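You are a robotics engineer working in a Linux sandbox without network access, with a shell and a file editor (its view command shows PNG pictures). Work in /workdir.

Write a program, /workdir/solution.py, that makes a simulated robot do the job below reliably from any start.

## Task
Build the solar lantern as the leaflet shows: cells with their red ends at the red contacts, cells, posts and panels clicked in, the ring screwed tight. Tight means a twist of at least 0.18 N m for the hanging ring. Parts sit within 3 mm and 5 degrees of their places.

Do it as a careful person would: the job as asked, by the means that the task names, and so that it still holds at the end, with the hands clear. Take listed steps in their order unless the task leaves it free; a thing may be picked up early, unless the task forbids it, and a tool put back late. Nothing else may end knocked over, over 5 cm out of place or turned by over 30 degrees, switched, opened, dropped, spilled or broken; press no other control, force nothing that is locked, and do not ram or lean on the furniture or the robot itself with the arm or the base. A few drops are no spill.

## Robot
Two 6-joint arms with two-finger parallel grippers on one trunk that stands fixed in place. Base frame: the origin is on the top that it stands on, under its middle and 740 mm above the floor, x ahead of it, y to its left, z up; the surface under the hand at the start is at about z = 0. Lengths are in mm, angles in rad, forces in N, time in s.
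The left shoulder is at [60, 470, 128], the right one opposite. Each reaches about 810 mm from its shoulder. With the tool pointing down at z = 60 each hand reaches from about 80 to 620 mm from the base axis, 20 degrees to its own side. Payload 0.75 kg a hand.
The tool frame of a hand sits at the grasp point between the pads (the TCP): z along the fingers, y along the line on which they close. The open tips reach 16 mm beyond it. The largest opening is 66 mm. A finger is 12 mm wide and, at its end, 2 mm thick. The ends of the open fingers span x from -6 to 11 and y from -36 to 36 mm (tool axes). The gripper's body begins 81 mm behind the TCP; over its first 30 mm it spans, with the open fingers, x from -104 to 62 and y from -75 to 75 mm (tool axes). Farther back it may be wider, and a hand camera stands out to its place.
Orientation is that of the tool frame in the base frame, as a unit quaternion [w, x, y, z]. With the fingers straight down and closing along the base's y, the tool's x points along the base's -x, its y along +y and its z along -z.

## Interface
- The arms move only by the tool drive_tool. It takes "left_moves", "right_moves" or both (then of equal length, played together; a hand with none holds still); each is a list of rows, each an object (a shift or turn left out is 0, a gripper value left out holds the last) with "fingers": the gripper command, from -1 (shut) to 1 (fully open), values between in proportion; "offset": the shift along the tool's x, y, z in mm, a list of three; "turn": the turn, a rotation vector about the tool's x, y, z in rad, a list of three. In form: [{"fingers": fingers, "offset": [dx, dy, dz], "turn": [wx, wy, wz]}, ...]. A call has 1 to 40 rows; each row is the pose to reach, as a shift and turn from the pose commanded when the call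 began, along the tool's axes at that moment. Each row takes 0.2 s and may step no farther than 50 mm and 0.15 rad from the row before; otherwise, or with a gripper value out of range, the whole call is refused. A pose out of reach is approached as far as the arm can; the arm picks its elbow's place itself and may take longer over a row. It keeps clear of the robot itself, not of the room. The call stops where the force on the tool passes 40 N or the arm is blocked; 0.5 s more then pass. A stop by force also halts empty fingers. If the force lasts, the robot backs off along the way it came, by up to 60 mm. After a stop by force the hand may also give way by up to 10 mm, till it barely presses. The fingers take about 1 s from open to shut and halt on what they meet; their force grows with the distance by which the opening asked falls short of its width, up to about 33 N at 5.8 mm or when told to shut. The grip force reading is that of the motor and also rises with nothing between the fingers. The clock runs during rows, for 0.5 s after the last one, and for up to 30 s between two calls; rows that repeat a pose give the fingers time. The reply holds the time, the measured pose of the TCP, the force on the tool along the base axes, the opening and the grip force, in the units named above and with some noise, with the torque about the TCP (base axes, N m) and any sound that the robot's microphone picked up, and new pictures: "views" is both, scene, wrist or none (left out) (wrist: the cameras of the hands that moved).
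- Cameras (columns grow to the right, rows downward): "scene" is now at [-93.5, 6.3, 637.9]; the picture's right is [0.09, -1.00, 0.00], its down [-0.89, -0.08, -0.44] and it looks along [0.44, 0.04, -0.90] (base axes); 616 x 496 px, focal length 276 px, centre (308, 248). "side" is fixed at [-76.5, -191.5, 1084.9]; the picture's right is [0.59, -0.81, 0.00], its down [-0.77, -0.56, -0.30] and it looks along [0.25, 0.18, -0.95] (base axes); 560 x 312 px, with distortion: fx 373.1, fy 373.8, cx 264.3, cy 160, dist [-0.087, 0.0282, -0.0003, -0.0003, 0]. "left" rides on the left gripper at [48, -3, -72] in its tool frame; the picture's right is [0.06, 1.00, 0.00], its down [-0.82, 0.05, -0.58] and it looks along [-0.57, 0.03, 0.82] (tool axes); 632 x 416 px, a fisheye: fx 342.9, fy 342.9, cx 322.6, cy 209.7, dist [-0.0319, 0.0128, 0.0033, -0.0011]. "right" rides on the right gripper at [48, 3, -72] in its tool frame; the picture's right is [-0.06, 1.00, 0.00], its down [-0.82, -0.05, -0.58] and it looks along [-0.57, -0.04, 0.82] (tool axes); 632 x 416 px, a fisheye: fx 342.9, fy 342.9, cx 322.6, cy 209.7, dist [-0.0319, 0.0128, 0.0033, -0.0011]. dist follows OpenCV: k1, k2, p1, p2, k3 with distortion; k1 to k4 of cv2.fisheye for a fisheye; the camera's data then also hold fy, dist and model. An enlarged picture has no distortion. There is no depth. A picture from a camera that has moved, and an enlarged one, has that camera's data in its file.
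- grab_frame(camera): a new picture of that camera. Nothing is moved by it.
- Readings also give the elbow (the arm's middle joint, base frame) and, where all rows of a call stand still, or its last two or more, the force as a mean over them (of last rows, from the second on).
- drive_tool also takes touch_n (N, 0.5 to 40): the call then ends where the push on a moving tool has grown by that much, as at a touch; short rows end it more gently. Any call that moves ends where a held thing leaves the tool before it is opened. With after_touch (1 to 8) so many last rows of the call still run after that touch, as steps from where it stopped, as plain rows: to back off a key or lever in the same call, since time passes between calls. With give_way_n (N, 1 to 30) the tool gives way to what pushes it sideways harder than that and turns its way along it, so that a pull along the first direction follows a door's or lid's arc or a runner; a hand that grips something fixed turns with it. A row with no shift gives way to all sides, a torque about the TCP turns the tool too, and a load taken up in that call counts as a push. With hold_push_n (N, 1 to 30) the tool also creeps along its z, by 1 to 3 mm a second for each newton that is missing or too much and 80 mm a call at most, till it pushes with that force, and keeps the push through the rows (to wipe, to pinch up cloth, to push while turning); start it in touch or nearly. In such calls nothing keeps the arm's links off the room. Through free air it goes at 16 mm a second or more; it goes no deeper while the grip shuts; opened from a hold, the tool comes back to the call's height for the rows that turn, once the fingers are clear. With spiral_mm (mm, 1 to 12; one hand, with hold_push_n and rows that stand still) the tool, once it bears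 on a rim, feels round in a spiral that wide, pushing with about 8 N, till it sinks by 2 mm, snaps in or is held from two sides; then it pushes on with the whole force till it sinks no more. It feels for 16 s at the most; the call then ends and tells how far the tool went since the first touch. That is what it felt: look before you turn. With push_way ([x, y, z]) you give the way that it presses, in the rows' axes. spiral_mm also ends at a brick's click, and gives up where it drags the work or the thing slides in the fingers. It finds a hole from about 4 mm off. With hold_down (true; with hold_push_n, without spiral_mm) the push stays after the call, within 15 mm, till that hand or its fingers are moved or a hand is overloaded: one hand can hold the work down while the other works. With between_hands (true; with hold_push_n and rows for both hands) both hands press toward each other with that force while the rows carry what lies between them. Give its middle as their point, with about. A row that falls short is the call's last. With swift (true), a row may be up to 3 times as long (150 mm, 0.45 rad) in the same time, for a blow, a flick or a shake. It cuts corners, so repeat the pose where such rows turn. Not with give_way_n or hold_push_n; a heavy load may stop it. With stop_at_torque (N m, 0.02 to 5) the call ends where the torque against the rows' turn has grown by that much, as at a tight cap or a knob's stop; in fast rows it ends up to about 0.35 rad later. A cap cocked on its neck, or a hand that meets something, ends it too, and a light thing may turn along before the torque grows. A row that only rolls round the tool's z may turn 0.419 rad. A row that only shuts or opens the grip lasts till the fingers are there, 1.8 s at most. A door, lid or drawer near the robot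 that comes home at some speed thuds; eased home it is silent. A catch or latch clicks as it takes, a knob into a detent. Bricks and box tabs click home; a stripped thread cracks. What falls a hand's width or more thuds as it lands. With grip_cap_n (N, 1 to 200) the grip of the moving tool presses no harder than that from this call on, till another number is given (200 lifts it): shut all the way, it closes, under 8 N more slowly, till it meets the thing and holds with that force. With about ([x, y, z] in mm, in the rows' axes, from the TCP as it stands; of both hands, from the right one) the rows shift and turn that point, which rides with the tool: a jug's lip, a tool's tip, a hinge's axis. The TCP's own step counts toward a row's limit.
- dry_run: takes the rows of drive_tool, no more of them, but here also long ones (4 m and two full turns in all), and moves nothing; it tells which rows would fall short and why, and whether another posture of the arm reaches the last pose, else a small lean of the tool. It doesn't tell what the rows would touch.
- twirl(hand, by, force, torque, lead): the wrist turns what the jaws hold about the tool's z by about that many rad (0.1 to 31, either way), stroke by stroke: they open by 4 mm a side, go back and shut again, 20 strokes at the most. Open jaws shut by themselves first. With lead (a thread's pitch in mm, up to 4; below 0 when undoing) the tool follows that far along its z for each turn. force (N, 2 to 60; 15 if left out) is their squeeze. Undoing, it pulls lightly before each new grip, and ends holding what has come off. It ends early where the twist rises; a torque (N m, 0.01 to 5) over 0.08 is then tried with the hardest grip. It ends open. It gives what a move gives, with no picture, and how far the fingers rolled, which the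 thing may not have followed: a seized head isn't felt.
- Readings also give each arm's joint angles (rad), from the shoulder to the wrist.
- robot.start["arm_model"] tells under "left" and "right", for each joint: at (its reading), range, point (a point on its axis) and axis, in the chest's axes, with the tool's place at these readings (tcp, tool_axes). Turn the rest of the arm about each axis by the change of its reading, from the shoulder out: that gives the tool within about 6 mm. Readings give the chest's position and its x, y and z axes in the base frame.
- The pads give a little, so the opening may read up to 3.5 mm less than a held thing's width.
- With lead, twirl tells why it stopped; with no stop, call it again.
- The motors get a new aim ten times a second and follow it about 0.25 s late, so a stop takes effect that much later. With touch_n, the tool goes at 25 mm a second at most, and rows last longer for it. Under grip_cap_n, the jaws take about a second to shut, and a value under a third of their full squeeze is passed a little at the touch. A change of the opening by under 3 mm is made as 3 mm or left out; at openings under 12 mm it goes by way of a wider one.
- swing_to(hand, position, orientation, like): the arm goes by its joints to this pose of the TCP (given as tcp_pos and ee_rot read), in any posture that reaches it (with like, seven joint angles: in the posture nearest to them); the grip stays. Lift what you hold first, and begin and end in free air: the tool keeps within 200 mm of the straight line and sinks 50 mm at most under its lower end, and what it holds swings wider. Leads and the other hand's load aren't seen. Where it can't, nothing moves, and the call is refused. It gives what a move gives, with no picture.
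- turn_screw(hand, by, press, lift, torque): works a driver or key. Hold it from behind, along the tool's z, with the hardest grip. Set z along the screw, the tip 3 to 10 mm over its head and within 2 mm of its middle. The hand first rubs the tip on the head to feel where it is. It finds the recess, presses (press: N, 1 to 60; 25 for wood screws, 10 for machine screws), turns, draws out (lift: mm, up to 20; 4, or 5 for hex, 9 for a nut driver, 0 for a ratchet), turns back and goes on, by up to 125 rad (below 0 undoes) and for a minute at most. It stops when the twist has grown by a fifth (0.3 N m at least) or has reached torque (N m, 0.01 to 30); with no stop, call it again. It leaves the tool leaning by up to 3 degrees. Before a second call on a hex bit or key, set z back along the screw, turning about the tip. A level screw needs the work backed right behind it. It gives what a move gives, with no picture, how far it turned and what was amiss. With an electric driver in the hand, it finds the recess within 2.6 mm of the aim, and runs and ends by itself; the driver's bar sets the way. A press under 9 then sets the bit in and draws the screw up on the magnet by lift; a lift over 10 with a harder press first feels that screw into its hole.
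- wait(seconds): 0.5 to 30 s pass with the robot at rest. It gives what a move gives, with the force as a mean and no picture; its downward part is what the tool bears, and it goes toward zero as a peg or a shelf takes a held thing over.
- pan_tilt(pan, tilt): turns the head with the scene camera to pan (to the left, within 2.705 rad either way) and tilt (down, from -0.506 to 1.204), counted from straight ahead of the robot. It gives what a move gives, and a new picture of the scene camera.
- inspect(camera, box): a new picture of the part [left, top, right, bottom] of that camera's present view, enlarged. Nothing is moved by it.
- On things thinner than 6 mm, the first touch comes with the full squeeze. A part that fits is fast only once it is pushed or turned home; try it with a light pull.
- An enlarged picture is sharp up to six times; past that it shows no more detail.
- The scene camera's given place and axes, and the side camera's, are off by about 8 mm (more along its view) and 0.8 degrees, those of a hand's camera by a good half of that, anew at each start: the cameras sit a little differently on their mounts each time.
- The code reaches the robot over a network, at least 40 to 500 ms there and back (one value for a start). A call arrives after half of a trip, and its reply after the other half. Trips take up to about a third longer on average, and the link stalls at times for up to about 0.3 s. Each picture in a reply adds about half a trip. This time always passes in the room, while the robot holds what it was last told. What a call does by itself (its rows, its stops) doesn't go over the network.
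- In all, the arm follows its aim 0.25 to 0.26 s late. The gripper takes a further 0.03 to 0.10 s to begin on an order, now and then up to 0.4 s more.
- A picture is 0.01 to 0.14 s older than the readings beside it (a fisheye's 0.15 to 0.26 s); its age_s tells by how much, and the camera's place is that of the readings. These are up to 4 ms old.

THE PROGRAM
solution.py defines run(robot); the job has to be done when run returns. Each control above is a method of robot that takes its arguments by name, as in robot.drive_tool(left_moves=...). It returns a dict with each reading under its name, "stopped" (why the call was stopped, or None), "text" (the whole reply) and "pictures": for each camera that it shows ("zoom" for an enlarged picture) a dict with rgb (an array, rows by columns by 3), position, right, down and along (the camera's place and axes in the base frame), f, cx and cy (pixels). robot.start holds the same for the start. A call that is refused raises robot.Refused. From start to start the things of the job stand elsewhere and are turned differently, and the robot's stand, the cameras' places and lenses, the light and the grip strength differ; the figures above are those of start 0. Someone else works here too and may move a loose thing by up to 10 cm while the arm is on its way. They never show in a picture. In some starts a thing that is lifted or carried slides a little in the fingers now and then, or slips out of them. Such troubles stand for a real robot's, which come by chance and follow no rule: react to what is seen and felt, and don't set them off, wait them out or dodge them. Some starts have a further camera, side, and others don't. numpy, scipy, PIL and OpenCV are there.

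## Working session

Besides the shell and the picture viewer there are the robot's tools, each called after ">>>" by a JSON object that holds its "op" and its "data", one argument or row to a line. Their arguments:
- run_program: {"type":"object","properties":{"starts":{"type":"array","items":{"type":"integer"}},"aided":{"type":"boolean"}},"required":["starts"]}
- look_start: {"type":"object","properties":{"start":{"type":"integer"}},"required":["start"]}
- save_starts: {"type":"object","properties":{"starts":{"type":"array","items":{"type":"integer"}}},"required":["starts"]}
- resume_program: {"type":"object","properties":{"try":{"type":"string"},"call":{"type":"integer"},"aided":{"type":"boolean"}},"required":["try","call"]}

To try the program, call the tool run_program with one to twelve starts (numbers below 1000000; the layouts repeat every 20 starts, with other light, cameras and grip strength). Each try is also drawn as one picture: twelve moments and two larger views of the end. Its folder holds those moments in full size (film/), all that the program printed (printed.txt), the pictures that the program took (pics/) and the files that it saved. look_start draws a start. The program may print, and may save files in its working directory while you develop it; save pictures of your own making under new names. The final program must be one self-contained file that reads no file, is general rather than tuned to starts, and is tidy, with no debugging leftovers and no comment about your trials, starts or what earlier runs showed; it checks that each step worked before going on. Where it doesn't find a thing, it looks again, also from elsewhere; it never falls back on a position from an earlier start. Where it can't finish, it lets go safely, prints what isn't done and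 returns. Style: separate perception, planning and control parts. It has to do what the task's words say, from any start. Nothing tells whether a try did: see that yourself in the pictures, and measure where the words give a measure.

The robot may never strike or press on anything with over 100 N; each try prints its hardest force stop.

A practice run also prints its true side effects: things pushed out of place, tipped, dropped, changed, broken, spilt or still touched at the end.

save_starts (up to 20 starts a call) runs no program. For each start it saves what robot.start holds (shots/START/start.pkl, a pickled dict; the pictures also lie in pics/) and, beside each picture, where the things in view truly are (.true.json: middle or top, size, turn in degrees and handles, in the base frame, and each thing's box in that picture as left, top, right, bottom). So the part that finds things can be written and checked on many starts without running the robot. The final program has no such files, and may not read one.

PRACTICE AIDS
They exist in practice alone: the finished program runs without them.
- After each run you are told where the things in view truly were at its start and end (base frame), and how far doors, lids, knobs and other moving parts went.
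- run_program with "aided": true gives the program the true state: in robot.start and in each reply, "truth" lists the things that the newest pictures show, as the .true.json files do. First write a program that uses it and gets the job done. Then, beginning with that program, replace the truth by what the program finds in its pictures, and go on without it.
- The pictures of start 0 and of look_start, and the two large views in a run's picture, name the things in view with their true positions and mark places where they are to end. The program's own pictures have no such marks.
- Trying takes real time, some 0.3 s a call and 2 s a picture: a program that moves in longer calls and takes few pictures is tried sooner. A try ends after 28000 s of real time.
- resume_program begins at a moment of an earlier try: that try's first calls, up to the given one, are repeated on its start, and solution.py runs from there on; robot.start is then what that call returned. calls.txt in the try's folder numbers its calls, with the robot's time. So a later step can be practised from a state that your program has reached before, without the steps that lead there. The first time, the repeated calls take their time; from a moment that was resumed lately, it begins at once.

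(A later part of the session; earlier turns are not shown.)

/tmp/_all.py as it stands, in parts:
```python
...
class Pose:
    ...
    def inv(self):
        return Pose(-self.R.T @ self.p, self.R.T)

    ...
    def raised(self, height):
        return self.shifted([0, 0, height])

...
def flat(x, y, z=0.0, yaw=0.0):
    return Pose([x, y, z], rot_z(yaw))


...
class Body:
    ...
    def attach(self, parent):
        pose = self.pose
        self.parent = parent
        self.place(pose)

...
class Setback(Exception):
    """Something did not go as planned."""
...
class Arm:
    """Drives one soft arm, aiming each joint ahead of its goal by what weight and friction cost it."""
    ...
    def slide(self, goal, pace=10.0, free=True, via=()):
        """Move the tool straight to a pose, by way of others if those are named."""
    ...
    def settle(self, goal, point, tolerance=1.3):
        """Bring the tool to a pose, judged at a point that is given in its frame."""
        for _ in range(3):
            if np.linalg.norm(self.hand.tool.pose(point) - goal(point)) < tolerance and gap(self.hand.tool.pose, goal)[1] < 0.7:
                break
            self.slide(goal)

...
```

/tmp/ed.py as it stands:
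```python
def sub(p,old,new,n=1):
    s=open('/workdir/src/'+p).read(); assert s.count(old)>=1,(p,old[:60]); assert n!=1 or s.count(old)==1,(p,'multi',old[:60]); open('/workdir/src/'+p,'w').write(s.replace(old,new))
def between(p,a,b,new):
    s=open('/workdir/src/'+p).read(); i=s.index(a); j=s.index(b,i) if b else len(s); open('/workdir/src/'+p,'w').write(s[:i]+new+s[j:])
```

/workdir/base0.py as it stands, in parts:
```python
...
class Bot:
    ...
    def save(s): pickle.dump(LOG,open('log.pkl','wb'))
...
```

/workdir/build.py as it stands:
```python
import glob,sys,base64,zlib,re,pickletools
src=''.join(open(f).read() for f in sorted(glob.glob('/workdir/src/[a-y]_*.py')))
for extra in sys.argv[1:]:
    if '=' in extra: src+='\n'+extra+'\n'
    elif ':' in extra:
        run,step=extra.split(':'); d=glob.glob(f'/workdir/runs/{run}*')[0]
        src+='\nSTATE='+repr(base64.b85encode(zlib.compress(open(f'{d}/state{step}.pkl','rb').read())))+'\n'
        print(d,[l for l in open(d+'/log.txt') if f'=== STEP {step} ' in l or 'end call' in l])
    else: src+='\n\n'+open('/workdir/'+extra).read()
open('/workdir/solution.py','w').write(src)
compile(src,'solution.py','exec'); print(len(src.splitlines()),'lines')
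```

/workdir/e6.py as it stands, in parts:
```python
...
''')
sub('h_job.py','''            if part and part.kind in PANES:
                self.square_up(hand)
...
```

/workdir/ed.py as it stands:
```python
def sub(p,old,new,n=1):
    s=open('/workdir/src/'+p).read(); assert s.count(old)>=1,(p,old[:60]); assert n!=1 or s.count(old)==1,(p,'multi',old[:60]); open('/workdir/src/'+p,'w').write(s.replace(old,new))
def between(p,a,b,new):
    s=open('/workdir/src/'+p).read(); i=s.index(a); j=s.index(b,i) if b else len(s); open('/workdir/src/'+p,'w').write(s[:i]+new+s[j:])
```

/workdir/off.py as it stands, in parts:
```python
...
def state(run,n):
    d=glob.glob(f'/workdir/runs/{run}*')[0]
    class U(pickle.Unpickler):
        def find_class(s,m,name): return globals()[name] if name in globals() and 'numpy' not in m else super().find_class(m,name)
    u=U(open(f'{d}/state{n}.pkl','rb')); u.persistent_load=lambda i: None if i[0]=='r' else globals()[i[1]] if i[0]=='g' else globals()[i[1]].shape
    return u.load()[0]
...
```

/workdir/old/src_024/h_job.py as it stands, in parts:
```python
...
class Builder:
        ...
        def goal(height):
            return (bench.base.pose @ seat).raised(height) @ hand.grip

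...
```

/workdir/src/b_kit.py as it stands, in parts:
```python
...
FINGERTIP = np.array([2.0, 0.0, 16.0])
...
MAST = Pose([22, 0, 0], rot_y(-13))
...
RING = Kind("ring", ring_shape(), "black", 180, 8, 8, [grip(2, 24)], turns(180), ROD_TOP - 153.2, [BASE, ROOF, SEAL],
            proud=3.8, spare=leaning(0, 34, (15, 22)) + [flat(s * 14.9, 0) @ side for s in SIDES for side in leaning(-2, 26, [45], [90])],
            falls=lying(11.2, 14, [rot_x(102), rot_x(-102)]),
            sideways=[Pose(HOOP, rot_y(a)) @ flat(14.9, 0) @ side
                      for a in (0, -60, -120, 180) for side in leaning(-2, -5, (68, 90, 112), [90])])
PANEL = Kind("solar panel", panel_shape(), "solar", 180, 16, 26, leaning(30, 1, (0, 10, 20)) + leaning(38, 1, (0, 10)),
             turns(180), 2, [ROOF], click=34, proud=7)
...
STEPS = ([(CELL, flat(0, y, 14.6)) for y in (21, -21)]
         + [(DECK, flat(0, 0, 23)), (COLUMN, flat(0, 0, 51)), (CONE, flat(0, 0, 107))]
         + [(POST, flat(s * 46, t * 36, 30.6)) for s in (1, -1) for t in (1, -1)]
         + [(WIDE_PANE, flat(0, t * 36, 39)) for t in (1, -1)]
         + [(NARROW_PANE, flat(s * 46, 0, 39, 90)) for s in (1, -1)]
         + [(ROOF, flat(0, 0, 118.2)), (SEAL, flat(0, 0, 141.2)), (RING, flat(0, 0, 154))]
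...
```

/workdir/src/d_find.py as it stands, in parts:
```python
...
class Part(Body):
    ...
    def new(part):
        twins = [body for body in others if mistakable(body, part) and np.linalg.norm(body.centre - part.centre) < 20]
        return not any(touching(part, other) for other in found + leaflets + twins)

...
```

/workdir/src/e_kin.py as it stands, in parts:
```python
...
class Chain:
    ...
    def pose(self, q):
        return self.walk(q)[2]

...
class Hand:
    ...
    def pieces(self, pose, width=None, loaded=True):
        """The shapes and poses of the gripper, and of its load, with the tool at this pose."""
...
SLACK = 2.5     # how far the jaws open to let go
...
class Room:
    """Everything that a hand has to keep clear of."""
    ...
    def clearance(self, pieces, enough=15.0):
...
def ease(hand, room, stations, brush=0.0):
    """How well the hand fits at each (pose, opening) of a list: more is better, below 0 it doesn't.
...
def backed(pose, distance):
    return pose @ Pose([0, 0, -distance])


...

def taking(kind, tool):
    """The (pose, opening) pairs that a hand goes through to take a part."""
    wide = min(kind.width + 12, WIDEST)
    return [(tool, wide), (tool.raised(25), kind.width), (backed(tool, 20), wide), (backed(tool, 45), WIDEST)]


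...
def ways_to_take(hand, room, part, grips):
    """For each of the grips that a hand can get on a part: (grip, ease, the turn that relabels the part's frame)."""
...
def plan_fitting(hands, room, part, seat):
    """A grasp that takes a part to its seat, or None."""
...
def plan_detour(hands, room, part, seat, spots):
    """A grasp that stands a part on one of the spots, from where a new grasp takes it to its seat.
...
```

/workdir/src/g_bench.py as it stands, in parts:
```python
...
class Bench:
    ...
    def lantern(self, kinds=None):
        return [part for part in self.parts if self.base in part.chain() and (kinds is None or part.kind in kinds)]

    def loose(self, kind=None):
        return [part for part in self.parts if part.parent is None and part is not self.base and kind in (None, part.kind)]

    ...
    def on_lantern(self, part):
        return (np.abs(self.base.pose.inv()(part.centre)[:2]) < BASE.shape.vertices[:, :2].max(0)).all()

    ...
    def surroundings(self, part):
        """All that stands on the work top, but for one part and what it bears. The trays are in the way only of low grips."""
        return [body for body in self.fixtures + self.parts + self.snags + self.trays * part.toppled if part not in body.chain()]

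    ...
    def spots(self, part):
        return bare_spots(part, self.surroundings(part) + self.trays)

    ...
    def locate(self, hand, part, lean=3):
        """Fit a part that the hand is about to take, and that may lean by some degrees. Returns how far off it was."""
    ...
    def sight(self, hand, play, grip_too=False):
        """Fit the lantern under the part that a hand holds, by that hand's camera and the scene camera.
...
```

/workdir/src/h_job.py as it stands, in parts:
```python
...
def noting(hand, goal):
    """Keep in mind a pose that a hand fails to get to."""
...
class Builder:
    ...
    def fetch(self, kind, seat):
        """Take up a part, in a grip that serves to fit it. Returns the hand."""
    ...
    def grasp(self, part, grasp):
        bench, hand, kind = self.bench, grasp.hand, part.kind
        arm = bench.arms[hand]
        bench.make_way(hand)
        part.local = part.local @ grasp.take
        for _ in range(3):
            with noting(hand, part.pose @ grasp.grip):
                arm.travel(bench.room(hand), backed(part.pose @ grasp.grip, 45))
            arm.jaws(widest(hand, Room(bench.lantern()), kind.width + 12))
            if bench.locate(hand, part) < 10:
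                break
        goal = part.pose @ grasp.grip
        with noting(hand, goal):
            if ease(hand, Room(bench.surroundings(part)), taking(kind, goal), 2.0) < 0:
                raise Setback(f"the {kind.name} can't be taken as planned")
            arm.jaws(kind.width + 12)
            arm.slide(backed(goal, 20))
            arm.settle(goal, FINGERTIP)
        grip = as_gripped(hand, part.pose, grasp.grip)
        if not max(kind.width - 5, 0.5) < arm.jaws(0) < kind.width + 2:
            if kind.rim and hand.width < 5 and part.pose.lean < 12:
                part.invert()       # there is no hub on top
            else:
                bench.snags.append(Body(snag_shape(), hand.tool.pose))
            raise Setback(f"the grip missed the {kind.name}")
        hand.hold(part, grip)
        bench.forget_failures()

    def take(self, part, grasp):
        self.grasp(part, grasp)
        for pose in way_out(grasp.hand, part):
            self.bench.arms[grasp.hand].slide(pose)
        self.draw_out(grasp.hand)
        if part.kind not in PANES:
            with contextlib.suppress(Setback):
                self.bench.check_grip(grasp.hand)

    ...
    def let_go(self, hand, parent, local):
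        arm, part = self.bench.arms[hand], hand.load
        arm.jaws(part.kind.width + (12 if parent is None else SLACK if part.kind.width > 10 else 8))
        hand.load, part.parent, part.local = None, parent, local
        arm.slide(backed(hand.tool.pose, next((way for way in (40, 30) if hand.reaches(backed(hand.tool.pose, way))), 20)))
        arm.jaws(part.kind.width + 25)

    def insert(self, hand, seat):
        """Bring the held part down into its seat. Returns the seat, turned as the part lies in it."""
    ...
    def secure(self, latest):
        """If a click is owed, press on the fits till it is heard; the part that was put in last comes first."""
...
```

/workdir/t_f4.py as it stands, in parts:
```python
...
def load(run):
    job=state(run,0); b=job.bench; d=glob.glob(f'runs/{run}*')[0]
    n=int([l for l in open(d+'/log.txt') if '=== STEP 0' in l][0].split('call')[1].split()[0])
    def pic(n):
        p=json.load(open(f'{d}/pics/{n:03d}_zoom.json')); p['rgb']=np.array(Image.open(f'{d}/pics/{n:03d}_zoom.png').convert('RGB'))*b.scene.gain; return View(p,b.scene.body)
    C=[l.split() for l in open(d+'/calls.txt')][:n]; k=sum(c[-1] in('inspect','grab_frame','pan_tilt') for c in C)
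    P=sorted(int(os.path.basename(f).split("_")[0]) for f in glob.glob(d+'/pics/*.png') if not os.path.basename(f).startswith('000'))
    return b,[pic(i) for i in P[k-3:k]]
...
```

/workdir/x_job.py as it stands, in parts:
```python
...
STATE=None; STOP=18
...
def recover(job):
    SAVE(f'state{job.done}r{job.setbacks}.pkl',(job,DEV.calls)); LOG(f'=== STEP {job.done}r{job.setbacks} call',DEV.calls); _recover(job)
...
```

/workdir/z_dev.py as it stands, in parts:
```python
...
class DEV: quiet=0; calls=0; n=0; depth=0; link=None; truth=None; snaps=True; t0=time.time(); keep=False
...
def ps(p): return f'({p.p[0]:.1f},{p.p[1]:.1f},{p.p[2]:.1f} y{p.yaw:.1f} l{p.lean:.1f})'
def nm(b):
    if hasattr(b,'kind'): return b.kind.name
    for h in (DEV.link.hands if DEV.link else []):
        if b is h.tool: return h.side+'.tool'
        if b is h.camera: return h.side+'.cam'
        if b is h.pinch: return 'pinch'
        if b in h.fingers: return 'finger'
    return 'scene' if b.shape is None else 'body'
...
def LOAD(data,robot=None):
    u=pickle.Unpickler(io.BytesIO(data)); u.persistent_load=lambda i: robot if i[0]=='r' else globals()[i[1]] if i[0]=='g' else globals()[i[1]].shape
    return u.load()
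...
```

```bash
cd /workdir && cat > /tmp/t1.py <<'E'
exec(open('/workdir/off.py').read())
import time
job=state('057_start148',17); b=job.bench
print(ps(b.base.pose),[ (nm(p),ps(p.pose)) for p in b.loose()], [h.side+ps(h.tool.pose) for h in b.hands], MAST.p)
part=b.loose(PANEL)[0]; kind,seat=STEPS[17]
b.base.local=flat(202,53,1,b.base.pose.yaw)
print('spots',[tuple(s) for s in b.spots(part)])
for x,y in ((90,70),(85,60),(90,100),(90,-100)):
  for yaw in range(0,180,20):
    part.parent=None; part.local=flat(x,y,0,yaw)
    sit=b.hands,Room(b.surroundings(part)),part,b.base.pose@seat
    t=time.time()
    takes=[len(ways_to_take(h,sit[1],part,PANEL.grips)) for h in b.hands]
    g=plan_fitting(*sit); d=None if g else plan_detour(*sit,b.spots(part))
    print(x,y,yaw,takes,'fit' if g else 'detour '+ps(d.put) if d else 'NONE',f'{time.time()-t:.1f}')
E
timeout 500 python3 /tmp/t1.py
```

```text
(206.5,27.1,1.0 y-107.6 l0.1) [('solar panel', '(23.4,-309.0,16.1 y-89.9 l0.2)')] ['left(338.6,423.3,239.3 y170.6 l179.8)', 'right(238.4,17.4,173.7 y-110.1 l167.8)'] [22.  0.  0.]
spots [(np.float64(90.0), np.float64(-80.0)), (np.float64(90.0), np.float64(80.0)), (np.float64(90.0), np.float64(100.0)), (np.float64(90.0), np.float64(120.0)), (np.float64(110.0), np.float64(-80.0)), (np.float64(110.0), np.float64(-60.0)), (np.float64(110.0), np.float64(80.0)), (np.float64(110.0), np.float64(100.0)), (np.float64(110.0), np.float64(120.0)), (np.float64(130.0), np.float64(-80.0)), (np.float64(130.0), np.float64(-60.0)), (np.float64(130.0), np.float64(-40.0)), (np.float64(150.0), np.float64(-80.0)), (np.float64(150.0), np.float64(-60.0)), (np.float64(150.0), np.float64(-40.0)), (np.float64(170.0), np.float64(-80.0)), (np.float64(170.0), np.float64(-60.0)), (np.float64(190.0), np.float64(-80.0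)), (np.float64(190.0), np.float64(-60.0)), (np.float64(210.0), np.float64(-80.0)), (np.float64(210.0), np.float64(-60.0)), (np.float64(230.0), np.float64(-80.0)), (np.float64(230.0), np.float64(-60.0)), (np.float64(250.0), np.float64(-80.0)), (np.float64(270.0), np.float64(-80.0)), (np.float64(270.0), np.float64(-60.0)), (np.float64(270.0), np.float64(-40.0)), (np.float64(290.0), np.float64(-80.0)), (np.float64(290.0), np.float64(-60.0)), (np.float64(290.0), np.float64(-40.0)), (np.float64(290.0), np.float64(-20.0)), (np.float64(290.0), np.float64(0.0)), (np.float64(290.0), np.float64(20.0))]
90 70 0 [0, 0] NONE 0.8
90 70 20 [0, 0] NONE 0.7
90 70 40 [0, 0] NONE 0.6
90 70 60 [0, 0] NONE 0.5
90 70 80 [0, 0] NONE 0.5
90 70 100 [5, 0] fit 0.5
90 70 120 [8, 0] fit 0.7
90 70 140 [8, 0] fit 1.1
90 70 160 [0, 0] NONE 0.8
85 60 0 [0, 0] NONE 0.8
85 60 20 [0, 0] NONE 0.8
85 60 40 [0, 0] NONE 0.6
85 60 60 [0, 0] NONE 0.5
85 60 80 [0, 0] NONE 0.4
85 60 100 [5, 0] fit 0.5
85 60 120 [8, 0] fit 0.7
85 60 140 [4, 0] fit 0.7
85 60 160 [0, 0] NONE 0.7
90 100 0 [2, 0] fit 1.5
90 100 20 [3, 0] fit 1.1
90 100 40 [2, 0] fit 1.0
90 100 60 [1, 0] fit 1.0
90 100 80 [5, 0] fit 0.4
90 100 100 [6, 0] fit 0.6
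90 100 120 [9, 0] fit 0.7
90 100 140 [8, 0] fit 1.1
90 100 160 [8, 0] fit 1.1
90 -100 0 [9, 10] fit 0.9
90 -100 20 [9, 10] fit 1.0
90 -100 40 [5, 10] fit 1.0
90 -100 60 [3, 10] fit 0.9
90 -100 80 [10, 10] fit 0.6
90 -100 100 [0, 10] fit 0.6
90 -100 120 [0, 10] fit 0.8
90 -100 140 [0, 10] fit 0.8
90 -100 160 [3, 10] fit 0.9
```

```bash
cd /workdir && python3 - <<'E'
from PIL import Image
import glob
S=[('049_start98',(278,279,280,285,286)),('044_start77',(444,445,446,451,452)),('054_start116',(297,298,299,304,305)),('043_start66',(296,297,298,303,304))]
W=330
im=Image.new('RGB',(W*5,W*4))
for r,(run,ns) in enumerate(S):
    for c,n in enumerate(ns):
        f=f'runs/{run}/o/{n:04d}.jpg'
        try: p=Image.open(f)
        except Exception as e: print(e); continue
        p.thumbnail((W,W)); im.paste(p,(c*W,r*W))
im.save('v/a.png')
E
grep -n "SLACK *=" src/*.py; grep -n "grip missed" -B6 runs/043_start66/log.txt | cut -c1-190
```

```text
src/e_kin.py:164:SLACK = 2.5     # how far the jaws open to let go
1123-[1084 1614s]     > locate left solar panel
1124-[1087 1615s]      track solar panel [303, 304] 0.99/281 0.94/139  => -2.0 -0.3 1.2 |0.1 0.0 2.3
1125-[1087 1615s]     < locate 2.32 
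1126-[1089 1619s]     < slide (171.3,59.3,168.6 y103.1 l170.1)  miss [-0.73 -0.64  0.44][ 0.02  0.04 -0.24] F[-0.4 -1.5  4.4] w37.7
1127-[1090 1620s]     < slide (172.0,56.0,148.9 y103.1 l170.1)  miss [1.63 0.08 1.15][-0.1   0.19  0.52] F[ 0.  -1.4  3.7] w37.7
1128-[1091 1622s]     < slide (172.0,56.0,148.9 y103.1 l170.1)  miss [ 0.3  -0.41 -0.36][-0.19 -0.06  0.09] F[-0.2 -2.7  1.7] w37.7
1129:[1092 1623s]     ! grasp the grip missed the solar panel
1130:[1092 1623s]    ! take the grip missed the solar panel
1131:[1092 1623s]   ! fetch the grip missed the solar panel
1132:[1092 1623s]  ! install the grip missed the solar panel
--
1150-[1101 1644s]     > locate left solar panel
1151-[1104 1645s]      track solar panel [309, 310] 1.00/292 0.95/143  => 0.5 -0.1 0.8 |0.1 0.2 0.2
1152-[1104 1645s]     < locate 0.97 
1153-[1106 1648s]     < slide (188.3,-12.4,168.8 y103.3 l179.8)  miss [ 0.47 -0.27  0.49][ 0.02 -0.21  0.21] F[  3.7 -15.    2.6] w37.6
1154-[1107 1650s]     < slide (188.2,-12.4,148.8 y103.3 l179.8)  miss [-0.66 -0.2   1.94][-0.2   0.08  0.11] F[  3.3 -11.8   1.5] w37.6
1155-[1108 1651s]     < slide (188.2,-12.4,148.8 y103.3 l179.8)  miss [-0.75 -0.   -0.49][ 0.01  0.14 -0.01] F[ 0.7 -1.1  3.1] w37.6
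1156:[1109 1652s]     ! grasp the grip missed the solar panel
1157:[1109 1652s]    ! take the grip missed the solar panel
1158:[1109 1652s]   ! fetch the grip missed the solar panel
1159:[1109 1652s]  ! install the grip missed the solar panel
```

View /workdir/v/a.png

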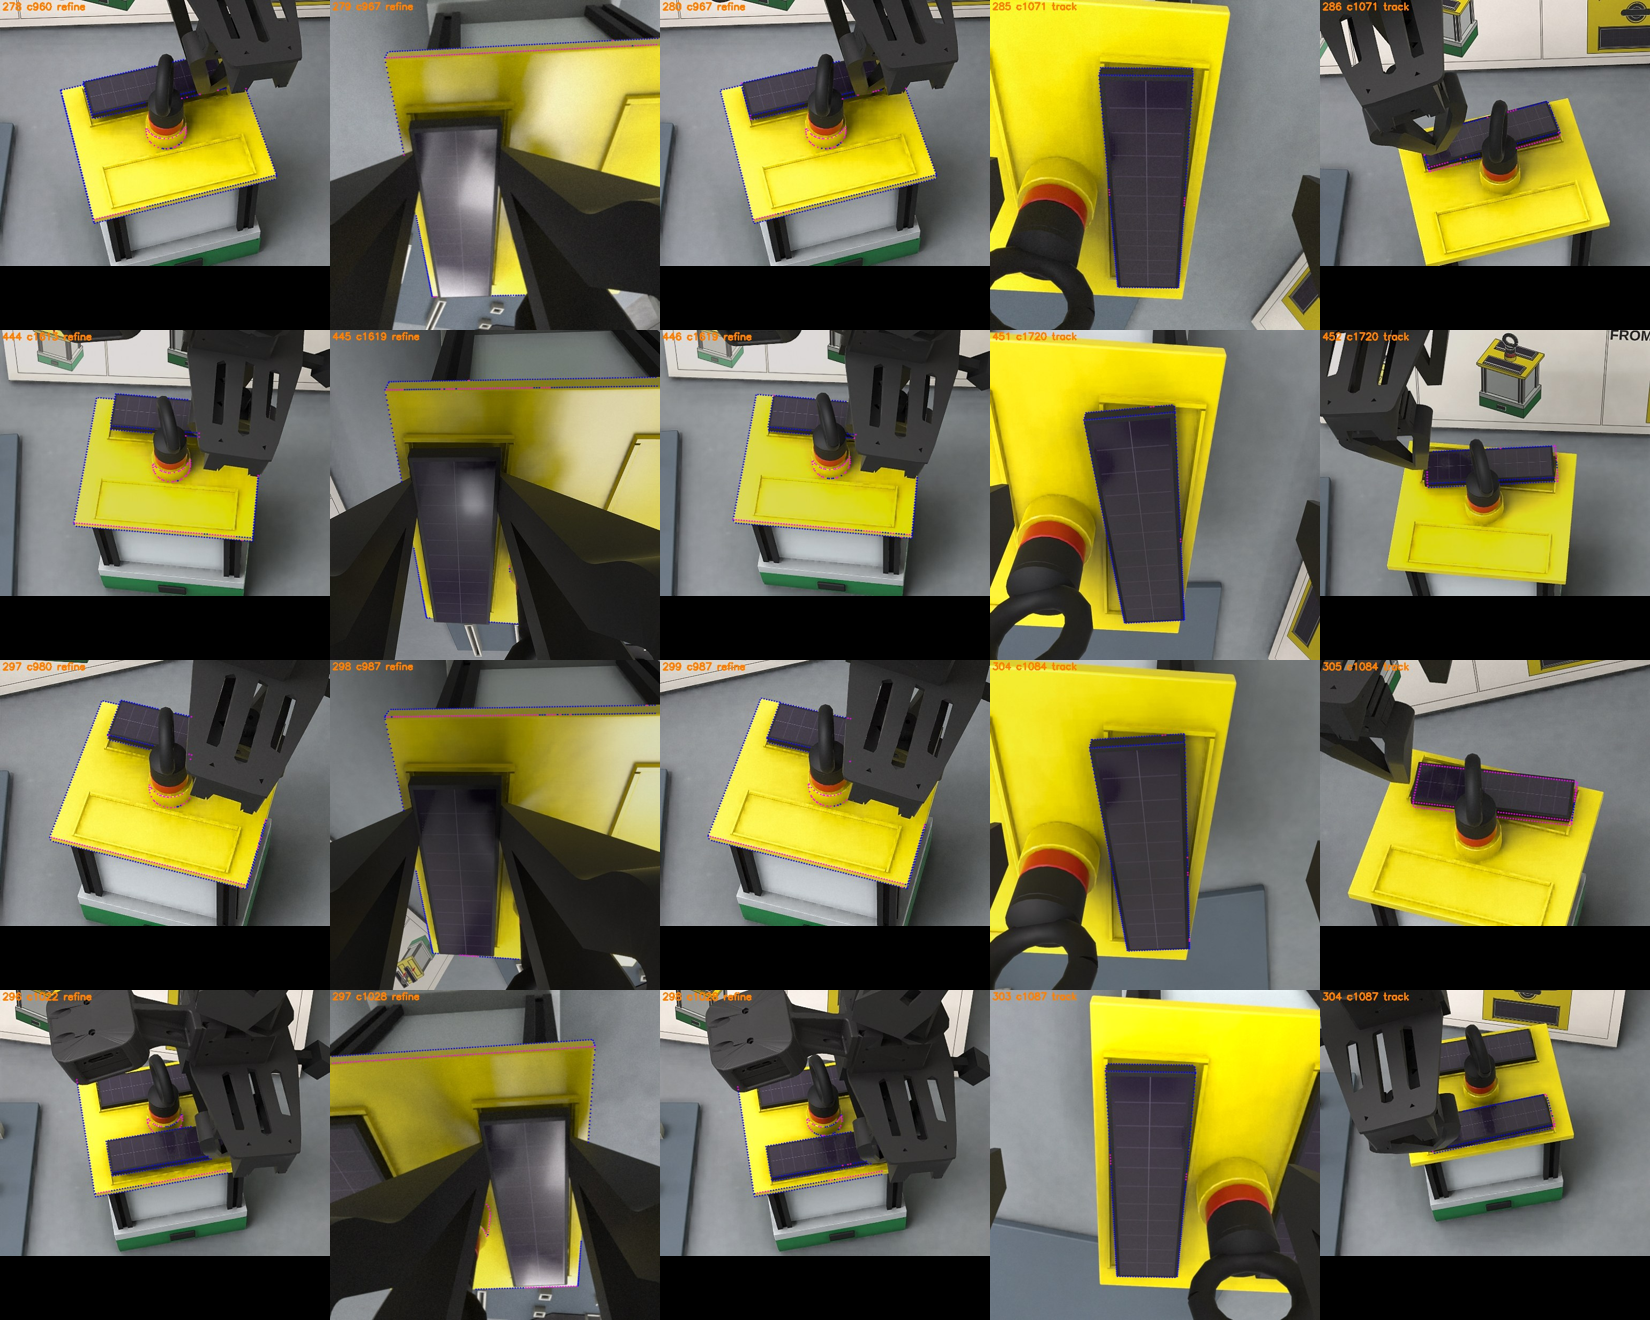

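```bash
cd /workdir; cat x_job.py; grep -n "=== STEP 1[67]" runs/057_start145/log.txt; grep -n "def pieces" -A16 src/e_kin.py; grep -n "def attach" -A6 src/*.py; sed -n 182,204p src/g_bench.py; grep -n "panel" -i shots/0/pics/000_scene.true.json | head -3; python3 -c "
import json;T=json.load(open('shots/0/pics/000_scene.true.json'));T=T['things'] if isinstance(T,dict) else T;print([x for x in T if 'panel' in x['name'] or 'roof' in x['name']])"
```

```text
def TT(*names):
    T=DEV.truth or []; T=T['things'] if isinstance(T,dict) else T; B=[x for x in T if 'base' in x['name']]
    if not B: return
    B=flat(*B[0]['centre'][:2],0,B[0]['yaw']); f=lambda x:B.inv()(x['centre'])[:2]
    LOG('TRUE base',ps(B),'; '.join(f"{x['name']} {f(x).round(0)} z{x['foot_top_z'][0]} y{wrap(x['yaw']-B.yaw):.0f} t{x['tilt']}" for x in T if names[0] in x['name'] and np.abs(f(x)).max()<60))
STATE=None; STOP=18
class Stop(Exception): pass
_install,_recover,_prepare=Builder.install,Builder.recover,Bench.prepare
def install(job,kind,seat):
    if not job.setbacks: SAVE(f'state{job.done}.pkl',(job,DEV.calls))
    if job.done>=STOP: raise Stop
    LOG('=== STEP',job.done,'call',DEV.calls,'real',round(time.time()-DEV.t0),'setbacks',job.setbacks)
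    _install(job,kind,seat); LOG('clicks',job.bench.link.clicks); TT(kind.name.split()[-1].lower())
def recover(job):
    SAVE(f'state{job.done}r{job.setbacks}.pkl',(job,DEV.calls)); LOG(f'=== STEP {job.done}r{job.setbacks} call',DEV.calls); _recover(job)
def prepare(b,n):
    try: _prepare(b,n)
    finally: LOG('cal',getattr(DEV,'cal',None))
    TRUTH(b.parts)
Builder.install,Builder.recover,Bench.prepare=install,recover,prepare
def run(robot):
    if STATE: job,DEV.calls=LOAD(zlib.decompress(base64.b85decode(STATE)),robot); DEV.bench=job.bench; DEV.link=job.bench.link
    else: DEV.bench=Bench(robot); job=Builder(DEV.bench)
    try:
        job.build(); job.finish(); job.bench.scene.view(corners_of(job.bench.lantern())); TT('')
    except Stop: pass
    except Exception: LOG(traceback.format_exc()); print(traceback.format_exc()[-400:])
    print('done',job.done,'unheard',job.unheard); LOG('end call',DEV.calls,'real',round(time.time()-DEV.t0))
974:[918 1502s] === STEP 16 call 918 real 1805 setbacks 0
1031:[966 1573s] === STEP 17 call 966 real 1862 setbacks 0
138:    def pieces(self, pose, width=None, loaded=True):
139-        """The shapes and poses of the gripper, and of its load, with the tool at this pose."""
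140-        width = self.width if width is None else width
141-        pieces = [(self.tool.shape, pose), (self.camera.shape, pose @ self.camera.local)]
142-        pieces += [(finger.shape, pose @ Pose([0, s * width / 2, 0])) for s, finger in zip(SIDES, self.fingers)]
143-        if loaded and self.load:
144-            pieces.append((self.load.shape, pose @ self.grip.inv()))
145-        return pieces
146-
147-    def imagined(self, pose, width, part=None, grip=None):
148-        """A copy of this hand at another pose, to plan with."""
149-        ghost = copy.copy(self)
150-        ghost.q, ghost.width = self.joints_for(pose), width
151-        ghost.pinch, ghost.load = Body(), part and Body(part.shape, grip.inv())
152-        return ghost
153-
154-    def azimuth(self, point):
src/a_geom.py:217:    def attach(self, parent):
src/a_geom.py-218-        pose = self.pose
src/a_geom.py-219-        self.parent = parent
src/a_geom.py-220-        self.place(pose)
src/a_geom.py-221-
src/a_geom.py-222-    def chain(self):
src/a_geom.py-223-        return [self] + (self.parent.chain() if self.parent else [])
    def watch(self, hand, part, margin):
        """Pictures of a part by a hand's camera and by the scene camera."""
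        return [self.look(hand, corners_of([part]), margin), self.scene.view(corners_of([part]), 15)]

    def locate(self, hand, part, lean=3):
        """Fit a part that the hand is about to take, and that may lean by some degrees. Returns how far off it was."""
        believed = part.local
        near, far = standing(part, 2.4, 0.4, 4), standing(part, 12, *((0.8, 12) if part.kind in PANES else (3 + lean, 12, lean)))
        if self.track(self.watch(hand, part, 35), [part], part, near, far, 20) < 0.55:
            part.local = believed
            if part in self.loose():
                self.lose(part)
            raise Setback(f"the {part.kind.name} is not where it was seen")
        return gap(believed, part.local)[0]

    def check_grip(self, hand):
        """Fit the part in a hand."""
        believed, kind = hand.pinch.local, hand.load.kind
        swings = [(hand.pinch, np.radians([0, 0, 0, 0, angle * kind.swing, 0])) for angle in (-14, -7, 7, 14)]
        if self.track(self.watch(hand, hand.load, 30), [hand.load], hand.pinch, in_grip(kind), in_grip(kind, 5, 3), 10, swings) < 0.35:
            hand.pinch.local = believed
            raise Setback(f"the {kind.name} is not seen in the fingers")

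[{'name': 'lantern roof', 'centre': [230.0, -210.0, 20.0], 'size': [120.0, 100.0, 23.0], 'yaw': -90.0, 'tilt': 0, 'foot_top_z': [8.0, 31.0], 'box': [382, 230, 434, 270]}]
```

```bash
cd /workdir && cat > x_panel.py <<'E'
CYCLES=14
_pf=plan_fitting
def run(robot):
    job,DEV.calls=LOAD(zlib.decompress(base64.b85decode(STATE)),robot); DEV.bench=b=job.bench; DEV.link=b.link
    kind,seat=STEPS[17]
    _j=Arm.jaws
    def jaws(s,w):
        r=_j(s,w)
        if w==0: print(f'   shut {r:.1f}')
        return r
    Arm.jaws=jaws
    globals()['plan_fitting']=lambda hands,*a: _pf(hands[1:],*a) or _pf(hands,*a)
    for i in range(CYCLES):
        try:
            hand=next((h for h in b.hands if h.load),None) or job.fetch(kind,seat); part=hand.load; arm=b.arms[hand]
            s=job.insert(hand,seat); rel=lambda:ps((b.base.pose@s).inv()@part.pose); before=rel()
            extra=(2.5,9)[i%2]
            ring=Room(b.lantern([RING]))
            room=[min(ring.clearance(hand.pieces(backed(hand.tool.pose,w),26+e,loaded=False)) for w in (0,15,30)) for e in (2.5,6,9)]
            if room[2]<1.5: extra=2.5
            arm.jaws(26+extra); hand.load,part.parent,part.local=None,b.base,s
            arm.slide(backed(hand.tool.pose,40)); arm.jaws(51)
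            b.sight(hand,1.5) if False else None
            part.attach(None); b.locate(hand,part)
            print(i,hand.side,'extra',extra,'grip',ps(hand.grip),'room',np.round(room,1),'before',before,'after',rel(),'clicks',b.link.clicks,round(time.time()-DEV.t0))
        except Setback as e:
            print(i,'setback',e); job.setbacks=1
            try: job.recover()
            except Setback as e: print('recover',e)
            job.setbacks=0
E
python3 build.py z_dev.py x_job.py x_panel.py 057_start145:17
```

```text
/workdir/runs/057_start145 ['[966 1573s] === STEP 17 call 966 real 1862 setbacks 0\n', '[1021 1665s] end call 1021 real 1932\n']
3021 lines
```

>>> {"op": "resume_program", "data": {
  "try": "057_start145",
  "call": 966,
  "aided": true
}}

```text
start 145: the program crashed; ended at 1636 s after 43 calls; force stops 0; side effects: none; picture: runs/079_start145/film.png
truly, at the start (base frame, mm): lantern base middle [196.0, 21.0, 80.0], turned -101.0 degrees; lantern deck middle [105.0, -210.0, 22.0], turned -90.0 degrees; led column middle [255.0, -330.0, 36.0], turned -90.0 degrees; mirror cone middle [195.0, -330.0, 15.0], turned -90.0 degrees; wide frosted pane middle [220.0, 337.0, 50.0], turned -91.0 degrees; narrow frosted pane middle [218.0, 227.0, 50.0], turned -91.0 degrees; wide frosted pane middle [280.0, 336.0, 50.0], turned -91.0 degrees; narrow frosted pane middle [278.0, 226.0, 50.0], turned -91.0 degrees; lantern roof middle [230.0, -210.0, 20.0], turned -90.0 degrees; red seal middle [130.0, -330.0, 12.0], turned -90.0 degrees; lantern cell middle [58.0, 341.0, 20.0], turned -91.0 degrees; lantern cell middle [56.0, 231.0, 20.0], turned -91.0 degrees; corner post middle [139.0, 359.0, 55.0], turned -91.0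 degrees; corner post middle [138.0, 309.0, 55.0], turned -91.0 degrees; corner post middle [137.0, 259.0, 55.0], turned -91.0 degrees; corner post middle [136.0, 209.0, 55.0], turned -91.0 degrees
truly, at the end (base frame, mm): lantern base middle [196.0, 20.0, 80.0], turned -106.0 degrees; lantern deck middle [197.0, 20.0, 38.0], turned -106.0 degrees; led column middle [197.0, 19.0, 80.0], turned 74.0 degrees; mirror cone middle [197.0, 19.0, 115.0], turned 137.0 degrees; wide frosted pane middle [162.0, 29.0, 81.0], turned -106.0 degrees; narrow frosted pane middle [210.0, 64.0, 81.0], turned -16.0 degrees; wide frosted pane middle [232.0, 9.0, 81.0], turned -106.0 degrees; narrow frosted pane middle [184.0, -24.0, 81.0], turned -16.0 degrees; lantern roof middle [198.0, 19.0, 130.0], turned -106.0 degrees; red seal middle [198.0, 19.0, 146.0], turned 73.0 degrees; corner post middle [175.0, 74.0, 78.0], turned -107.0 degrees; corner post middle [245.0, 54.0, 77.0], turned -106.0 degrees; corner post middle [150.0, -14.0, 78.0], turned -17.0 degrees; corner post middle [219.0, -35.0, 78.0], turned -16.0 degrees; hanging ring middle [198.0, 20.0, 175.0], turned -51.0 degrees; solar panel middle [227.0, 11.0, 132.0], turned -107.0 degrees
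   shut 25.0
Traceback (most recent call last):
  File "solution.py", line 3014, in run
    print(i,hand.side,'extra',extra,'grip',ps(hand.grip),'room',np.round(room,1),'before',before,'after',rel(),'clicks',b.link.clicks,round(time.time()-DEV.t0))
                                              ^^^^^^^^^
  File "solution.py", line 1262, in grip
    return (self.pinch.local @ self.load.local).inv()
                               ^^^^^^^^^^^^^^^
AttributeError: 'NoneType' object has no attribute 'local'
```

```bash
cd /workdir && sed -i "s/before=rel()/before=rel(); G=ps(hand.grip)/; s/'grip',ps(hand.grip)/'grip',G/; s/CYCLES=14/CYCLES=10/" x_panel.py && python3 build.py z_dev.py x_job.py x_panel.py 057_start145:17
```

```text
/workdir/runs/057_start145 ['[966 1573s] === STEP 17 call 966 real 1862 setbacks 0\n', '[1021 1665s] end call 1021 real 1932\n']
3021 lines
```

>>> {"op": "resume_program", "data": {
  "try": "057_start145",
  "call": 966,
  "aided": true
}}

```text
start 145: the program ran to its end; ended at 1957 s after 278 calls; force stops 0; side effects: none; picture: runs/080_start145/film.png
truly, at the start (base frame, mm): lantern base middle [196.0, 21.0, 80.0], turned -101.0 degrees; lantern deck middle [105.0, -210.0, 22.0], turned -90.0 degrees; led column middle [255.0, -330.0, 36.0], turned -90.0 degrees; mirror cone middle [195.0, -330.0, 15.0], turned -90.0 degrees; wide frosted pane middle [220.0, 337.0, 50.0], turned -91.0 degrees; narrow frosted pane middle [218.0, 227.0, 50.0], turned -91.0 degrees; wide frosted pane middle [280.0, 336.0, 50.0], turned -91.0 degrees; narrow frosted pane middle [278.0, 226.0, 50.0], turned -91.0 degrees; lantern roof middle [230.0, -210.0, 20.0], turned -90.0 degrees; red seal middle [130.0, -330.0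, 12.0], turned -90.0 degrees; lantern cell middle [58.0, 341.0, 20.0], turned -91.0 degrees; lantern cell middle [56.0, 231.0, 20.0], turned -91.0 degrees; corner post middle [139.0, 359.0, 55.0], turned -91.0 degrees; corner post middle [138.0, 309.0, 55.0], turned -91.0 degrees; corner post middle [137.0, 259.0, 55.0], turned -91.0 degrees; corner post middle [136.0, 209.0, 55.0], turned -91.0 degrees
truly, at the end (base frame, mm): lantern base middle [196.0, 20.0, 80.0], turned -106.0 degrees; lantern deck middle [197.0, 20.0, 38.0], turned -106.0 degrees; wide frosted pane middle [163.0, 30.0, 81.0], turned -106.0 degrees; narrow frosted pane middle [210.0, 64.0, 81.0], turned -16.0 degrees; wide frosted pane middle [232.0, 10.0, 81.0], turned -106.0 degrees; narrow frosted pane middle [184.0, -24.0, 81.0], turned -16.0 degrees; lantern roof middle [198.0, 20.0, 130.0], turned -106.0 degrees; red seal middle [198.0, 20.0, 146.0], turned 73.0 degrees; corner post middle [175.0, 74.0, 78.0], turned -107.0 degrees; corner post middle [245.0, 54.0, 77.0], turned -106.0 degrees; corner post middle [150.0, -14.0, 78.0], turned -17.0 degrees; corner post middle [219.0, -34.0, 78.0], turned -16.0 degrees; hanging ring middle [197.0, 20.0, 175.0], turned -51.0 degrees; solar panel middle [227.0, 11.0, 132.0], turned -107.0 degrees; solar panel middle [168.0, 28.0, 134.0], turned 73.0 degrees; lantern frame board middle [162.0, 283.0, 12.0], turned -91.0 degrees
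   shut 24.8
0 right extra 2.5 grip (31.1,0.0,17.0 y-0.0 l169.3) room [4.9 4.9 4.9] before (-0.2,0.1,3.8 y0.1 l0.3) after (0.2,0.4,2.4 y0.1 l0.8) clicks 7 51
   shut 25.0
1 right extra 9 grip (31.4,-0.1,18.1 y0.9 l170.6) room [4.4 3.9 3.9] before (0.1,-0.2,2.7 y0.0 l0.4) after (-0.3,-0.1,1.5 y-0.2 l0.4) clicks 7 91
   shut 29.5
2 setback the grip missed the solar panel
   shut 29.5
3 setback the grip missed the solar panel
   shut 25.0
4 left extra 2.5 grip (31.2,0.2,18.1 y-1.0 l169.8) room [3.9 3.9 3.9] before (-0.3,-0.6,2.2 y-0.0 l0.2) after (0.1,-0.4,1.7 y0.1 l0.5) clicks 7 178
   shut 29.5
5 setback the grip missed the solar panel
   shut 24.8
6 right extra 2.5 grip (39.9,-0.0,18.0 y-0.1 l170.4) room [9.5 9.5 9.5] before (0.2,-0.3,2.6 y0.0 l0.2) after (0.0,0.0,1.2 y-0.2 l0.3) clicks 7 246
   shut 29.5
7 setback the grip missed the solar panel
   shut 24.8
8 right extra 2.5 grip (39.1,0.0,18.2 y0.0 l169.9) room [9.5 9.5 9.5] before (-0.2,-0.3,2.8 y-0.1 l0.4) after (-0.5,-0.3,1.2 y-0.2 l0.3) clicks 7 302
   shut 29.5
9 setback the grip missed the solar panel
```

```bash
cd /workdir && cat > /tmp/p.py <<'E'
from ed import *
sub('h_job.py','''        goal = part.pose @ grasp.grip
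        with noting(hand, goal):
            if ease(hand, Room(bench.surroundings(part)), taking(kind, goal), 2.0) < 0:
                raise Setback(f"the {kind.name} can't be taken as planned")
            arm.jaws(kind.width + 12)
            arm.slide(backed(goal, 20))
            arm.settle(goal, FINGERTIP)
''','''        goal = part.pose @ grasp.grip
        with noting(hand, goal):
            if ease(hand, Room(bench.surroundings(part)), taking(kind, goal), 2.0) < 0:
                raise Setback(f"the {kind.name} can't be taken as planned")
            arm.jaws(kind.width + 12)
            arm.slide(backed(goal, 20))
            arm.settle(goal, FINGERTIP)
            if kind is PANEL and bench.on_lantern(part):
                self.clear_frame(hand, goal)
''')
sub('h_job.py','''    def take(self, part, grasp):
''','''    def clear_frame(self, hand, goal):
        """Shut the jaws on a panel that lies on the roof, going higher for as long as they meet the frame round it."""
        arm = self.bench.arms[hand]
        for rise in (1.2, 1.8, 2.4):
            if arm.jaws(0) < PANEL.width + 2:
                return
            arm.jaws(PANEL.width + 12)
            arm.settle(goal.raised(rise), FINGERTIP, 0.7)

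    def take(self, part, grasp):
''')
sub('h_job.py','''        arm.jaws(part.kind.width + (12 if parent is None else SLACK if part.kind.width > 10 else 8))
''','''        arm.jaws(part.kind.width + (12 if parent is None else play_to_let_go(hand, Room(self.bench.lantern([RING])))))
''')
sub('e_kin.py','''def taking(kind, tool):
''','''def play_to_let_go(hand, ring):
    """How far the jaws open from a part in its seat. A panel lies loose till it is pressed, and must not be brushed."""
    kind = hand.load.kind
    way_back = (hand.pieces(backed(hand.tool.pose, way), kind.width + 8, loaded=False) for way in (0, 15, 30))
    return 8 if kind.width <= 10 or kind is PANEL and min(map(ring.clearance, way_back)) > 2 else SLACK


def taking(kind, tool):
''')
E
PYTHONPATH=. python3 /tmp/p.py && sed -n 44,48p src/g_bench.py && grep -n "^class Room" -A32 src/e_kin.py
python3 - <<'E'
s=open('/workdir/x_panel.py').read()
a=s.index("            extra=(2.5,9)"); b=s.index("            b.sight(hand,1.5) if False")
s=s[:a]+"            extra=play_to_let_go(hand,Room(b.lantern([RING]))); room=[0]; job.let_go(hand,b.base,s)\n"+s[b:]
s=s.replace("CYCLES=10","CYCLES=8").replace("globals()['plan_fitting']=lambda hands,*a: _pf(hands[1:],*a) or _pf(hands,*a)","globals()['plan_fitting']=lambda hands,*a: (i%4<2 and _pf(hands[1:],*a)) or _pf(hands,*a)")
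s=s.replace("            part.attach(None); b.locate","            if i==CYCLES-1: job.secure(part); print('clicks',b.link.clicks); break\n            part.attach(None); b.locate")
open('/workdir/x_panel.py','w').write(s)
E
python3 build.py z_dev.py x_job.py x_panel.py 057_start145:17
```

```text
    def on_lantern(self, part):
        return (np.abs(self.base.pose.inv()(part.centre)[:2]) < BASE.shape.vertices[:, :2].max(0)).all()

    def missing(self):
169:class Room:
170-    """Everything that a hand has to keep clear of."""
171-
172-    def __init__(self, bodies):
173-        self.things = [(body.shape, body.pose.inv(), body.centre, body.pose(body.shape.skin)) for body in bodies]
174-
175-    def clearance(self, pieces, enough=15.0):
176-        least = enough
177-        for shape, pose in pieces:
178-            corners, centre, into_piece = pose(shape.vertices), pose(shape.centre), pose.inv()
179-            low, high = corners.min(0) - enough, corners.max(0) + enough
180-            least = min(least, corners[:, 2].min())
181-            for other, into_other, middle, skin in self.things:
182-                if np.linalg.norm(middle - centre) < shape.radius + other.radius + enough:
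183-                    near = skin[((skin > low) & (skin < high)).all(1)]
184-                    if len(near):
185-                        least = min(least, shape.clearance(into_piece(near)).min())
186-                    least = min(least, other.clearance(into_other(corners)).min())
187-        return least
188-
189-
190-def stride(a, b):
191-    """The length of a step between two poses, with a turn counted at 200 mm a radian."""
192-    distance, angle = gap(a, b)
193-    return max(distance, 200 * np.radians(angle))
194-
195-
196-def straight(hand, q, goal):
197-    """Postures along a straight line from posture q to a pose; None if it leaves the arm's reach."""
198-    start, path = hand.pose_at(q), [q]
199-    for share in np.linspace(0, 1, int(stride(start, goal) / 8) + 2)[1:]:
200-        path.append(hand.joints_for(start.toward(goal, share), path[-1]))
201-        if path[-1] is None:
/workdir/runs/057_start145 ['[966 1573s] === STEP 17 call 966 real 1862 setbacks 0\n', '[1021 1665s] end call 1021 real 1932\n']
3035 lines
```

>>> {"op": "resume_program", "data": {
  "try": "057_start145",
  "call": 966,
  "aided": true
}}

```text
start 145: the program ran to its end; ended at 2070 s after 387 calls; force stops 0; side effects: none; picture: runs/081_start145/film.png
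truly, at the start (base frame, mm): lantern base middle [196.0, 21.0, 80.0], turned -101.0 degrees; lantern deck middle [105.0, -210.0, 22.0], turned -90.0 degrees; led column middle [255.0, -330.0, 36.0], turned -90.0 degrees; mirror cone middle [195.0, -330.0, 15.0], turned -90.0 degrees; wide frosted pane middle [220.0, 337.0, 50.0], turned -91.0 degrees; narrow frosted pane middle [218.0, 227.0, 50.0], turned -91.0 degrees; wide frosted pane middle [280.0, 336.0, 50.0], turned -91.0 degrees; narrow frosted pane middle [278.0, 226.0, 50.0], turned -91.0 degrees; lantern roof middle [230.0, -210.0, 20.0], turned -90.0 degrees; red seal middle [130.0, -330.0, 12.0], turned -90.0 degrees; lantern cell middle [58.0, 341.0, 20.0], turned -91.0 degrees; lantern cell middle [56.0, 231.0, 20.0], turned -91.0 degrees; corner post middle [139.0, 359.0, 55.0], turned -91.0 degrees; corner post middle [138.0, 309.0, 55.0], turned -91.0 degrees; corner post middle [137.0, 259.0, 55.0], turned -91.0 degrees; corner post middle [136.0, 209.0, 55.0], turned -91.0 degrees
truly, at the end (base frame, mm): lantern base middle [196.0, 20.0, 80.0], turned -106.0 degrees; lantern deck middle [197.0, 20.0, 38.0], turned -106.0 degrees; wide frosted pane middle [162.0, 29.0, 81.0], turned -106.0 degrees; narrow frosted pane middle [210.0, 64.0, 81.0], turned -16.0 degrees; wide frosted pane middle [231.0, 9.0, 81.0], turned -106.0 degrees; narrow frosted pane middle [185.0, -25.0, 81.0], turned -16.0 degrees; lantern roof middle [198.0, 19.0, 130.0], turned -106.0 degrees; corner post middle [176.0, 74.0, 78.0], turned -107.0 degrees; corner post middle [245.0, 54.0, 77.0], turned -106.0 degrees; corner post middle [150.0, -14.0, 78.0], turned -17.0 degrees; corner post middle [219.0, -35.0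, 78.0], turned -16.0 degrees; hanging ring middle [198.0, 20.0, 175.0], turned -51.0 degrees; solar panel middle [228.0, 11.0, 132.0], turned -107.0 degrees; solar panel middle [168.0, 28.0, 133.0], turned 74.0 degrees; lantern frame board middle [162.0, 283.0, 12.0], turned -91.0 degrees; lantern parts board middle [140.0, -250.0, 8.0], turned -90.0 degrees
   shut 27.6
0 right extra 8 grip (29.2,-0.1,17.7 y-0.4 l168.8) room [0] before (0.2,-0.2,3.2 y-0.5 l0.4) after (0.1,0.0,1.7 y-0.8 l0.4) clicks 7 44
   shut 29.5
   shut 24.8
   shut 24.8
1 right extra 8 grip (30.6,-0.1,19.2 y0.1 l169.7) room [0] before (-0.4,0.2,2.7 y-0.0 l0.4) after (-0.4,-0.1,1.6 y-0.0 l0.5) clicks 7 80
   shut 29.5
   shut 24.8
   shut 24.8
2 left extra 8 grip (30.1,0.1,18.9 y0.0 l169.4) room [0] before (-0.4,-0.3,2.6 y-0.1 l0.6) after (0.1,-0.0,1.4 y-0.8 l0.3) clicks 7 120
   shut 24.8
   shut 24.8
3 left extra 8 grip (31.1,0.0,18.3 y-0.2 l169.5) room [0] before (-0.5,0.0,2.2 y-0.1 l0.5) after (-0.0,0.3,1.5 y-0.1 l1.0) clicks 7 155
   shut 29.5
   shut 24.8
   shut 24.8
4 right extra 8 grip (32.4,0.1,18.6 y0.3 l169.8) room [0] before (-0.6,-0.0,2.5 y-0.0 l0.5) after (-0.3,-0.1,1.3 y0.1 l0.4) clicks 7 198
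   shut 29.5
   shut 24.8
   shut 24.8
5 right extra 8 grip (30.6,-0.1,19.6 y-0.2 l169.8) room [0] before (-0.7,0.1,2.5 y-0.2 l0.6) after (-0.1,-0.1,1.7 y-0.4 l0.4) clicks 6 233
   shut 29.5
   shut 24.8
   shut 24.8
6 left extra 8 grip (30.4,0.1,18.5 y-0.6 l169.8) room [0] before (-0.4,-0.3,2.2 y-0.0 l0.5) after (-0.4,0.0,1.0 y-0.2 l0.3) clicks 6 272
   shut 29.5
   shut 24.8
   shut 24.8
   shut 0.0
   shut 0.0
   shut 0.0
   shut 0.0
   shut 0.0
   shut 0.0
   shut 0.0
   shut 0.0
   shut 0.0
   shut 0.0
   shut 0.0
   shut 0.0
   shut 0.0
   shut 0.0
   shut 0.0
   shut 0.0
   shut 0.0
   shut 0.0
7 setback the solar panel doesn't click
```

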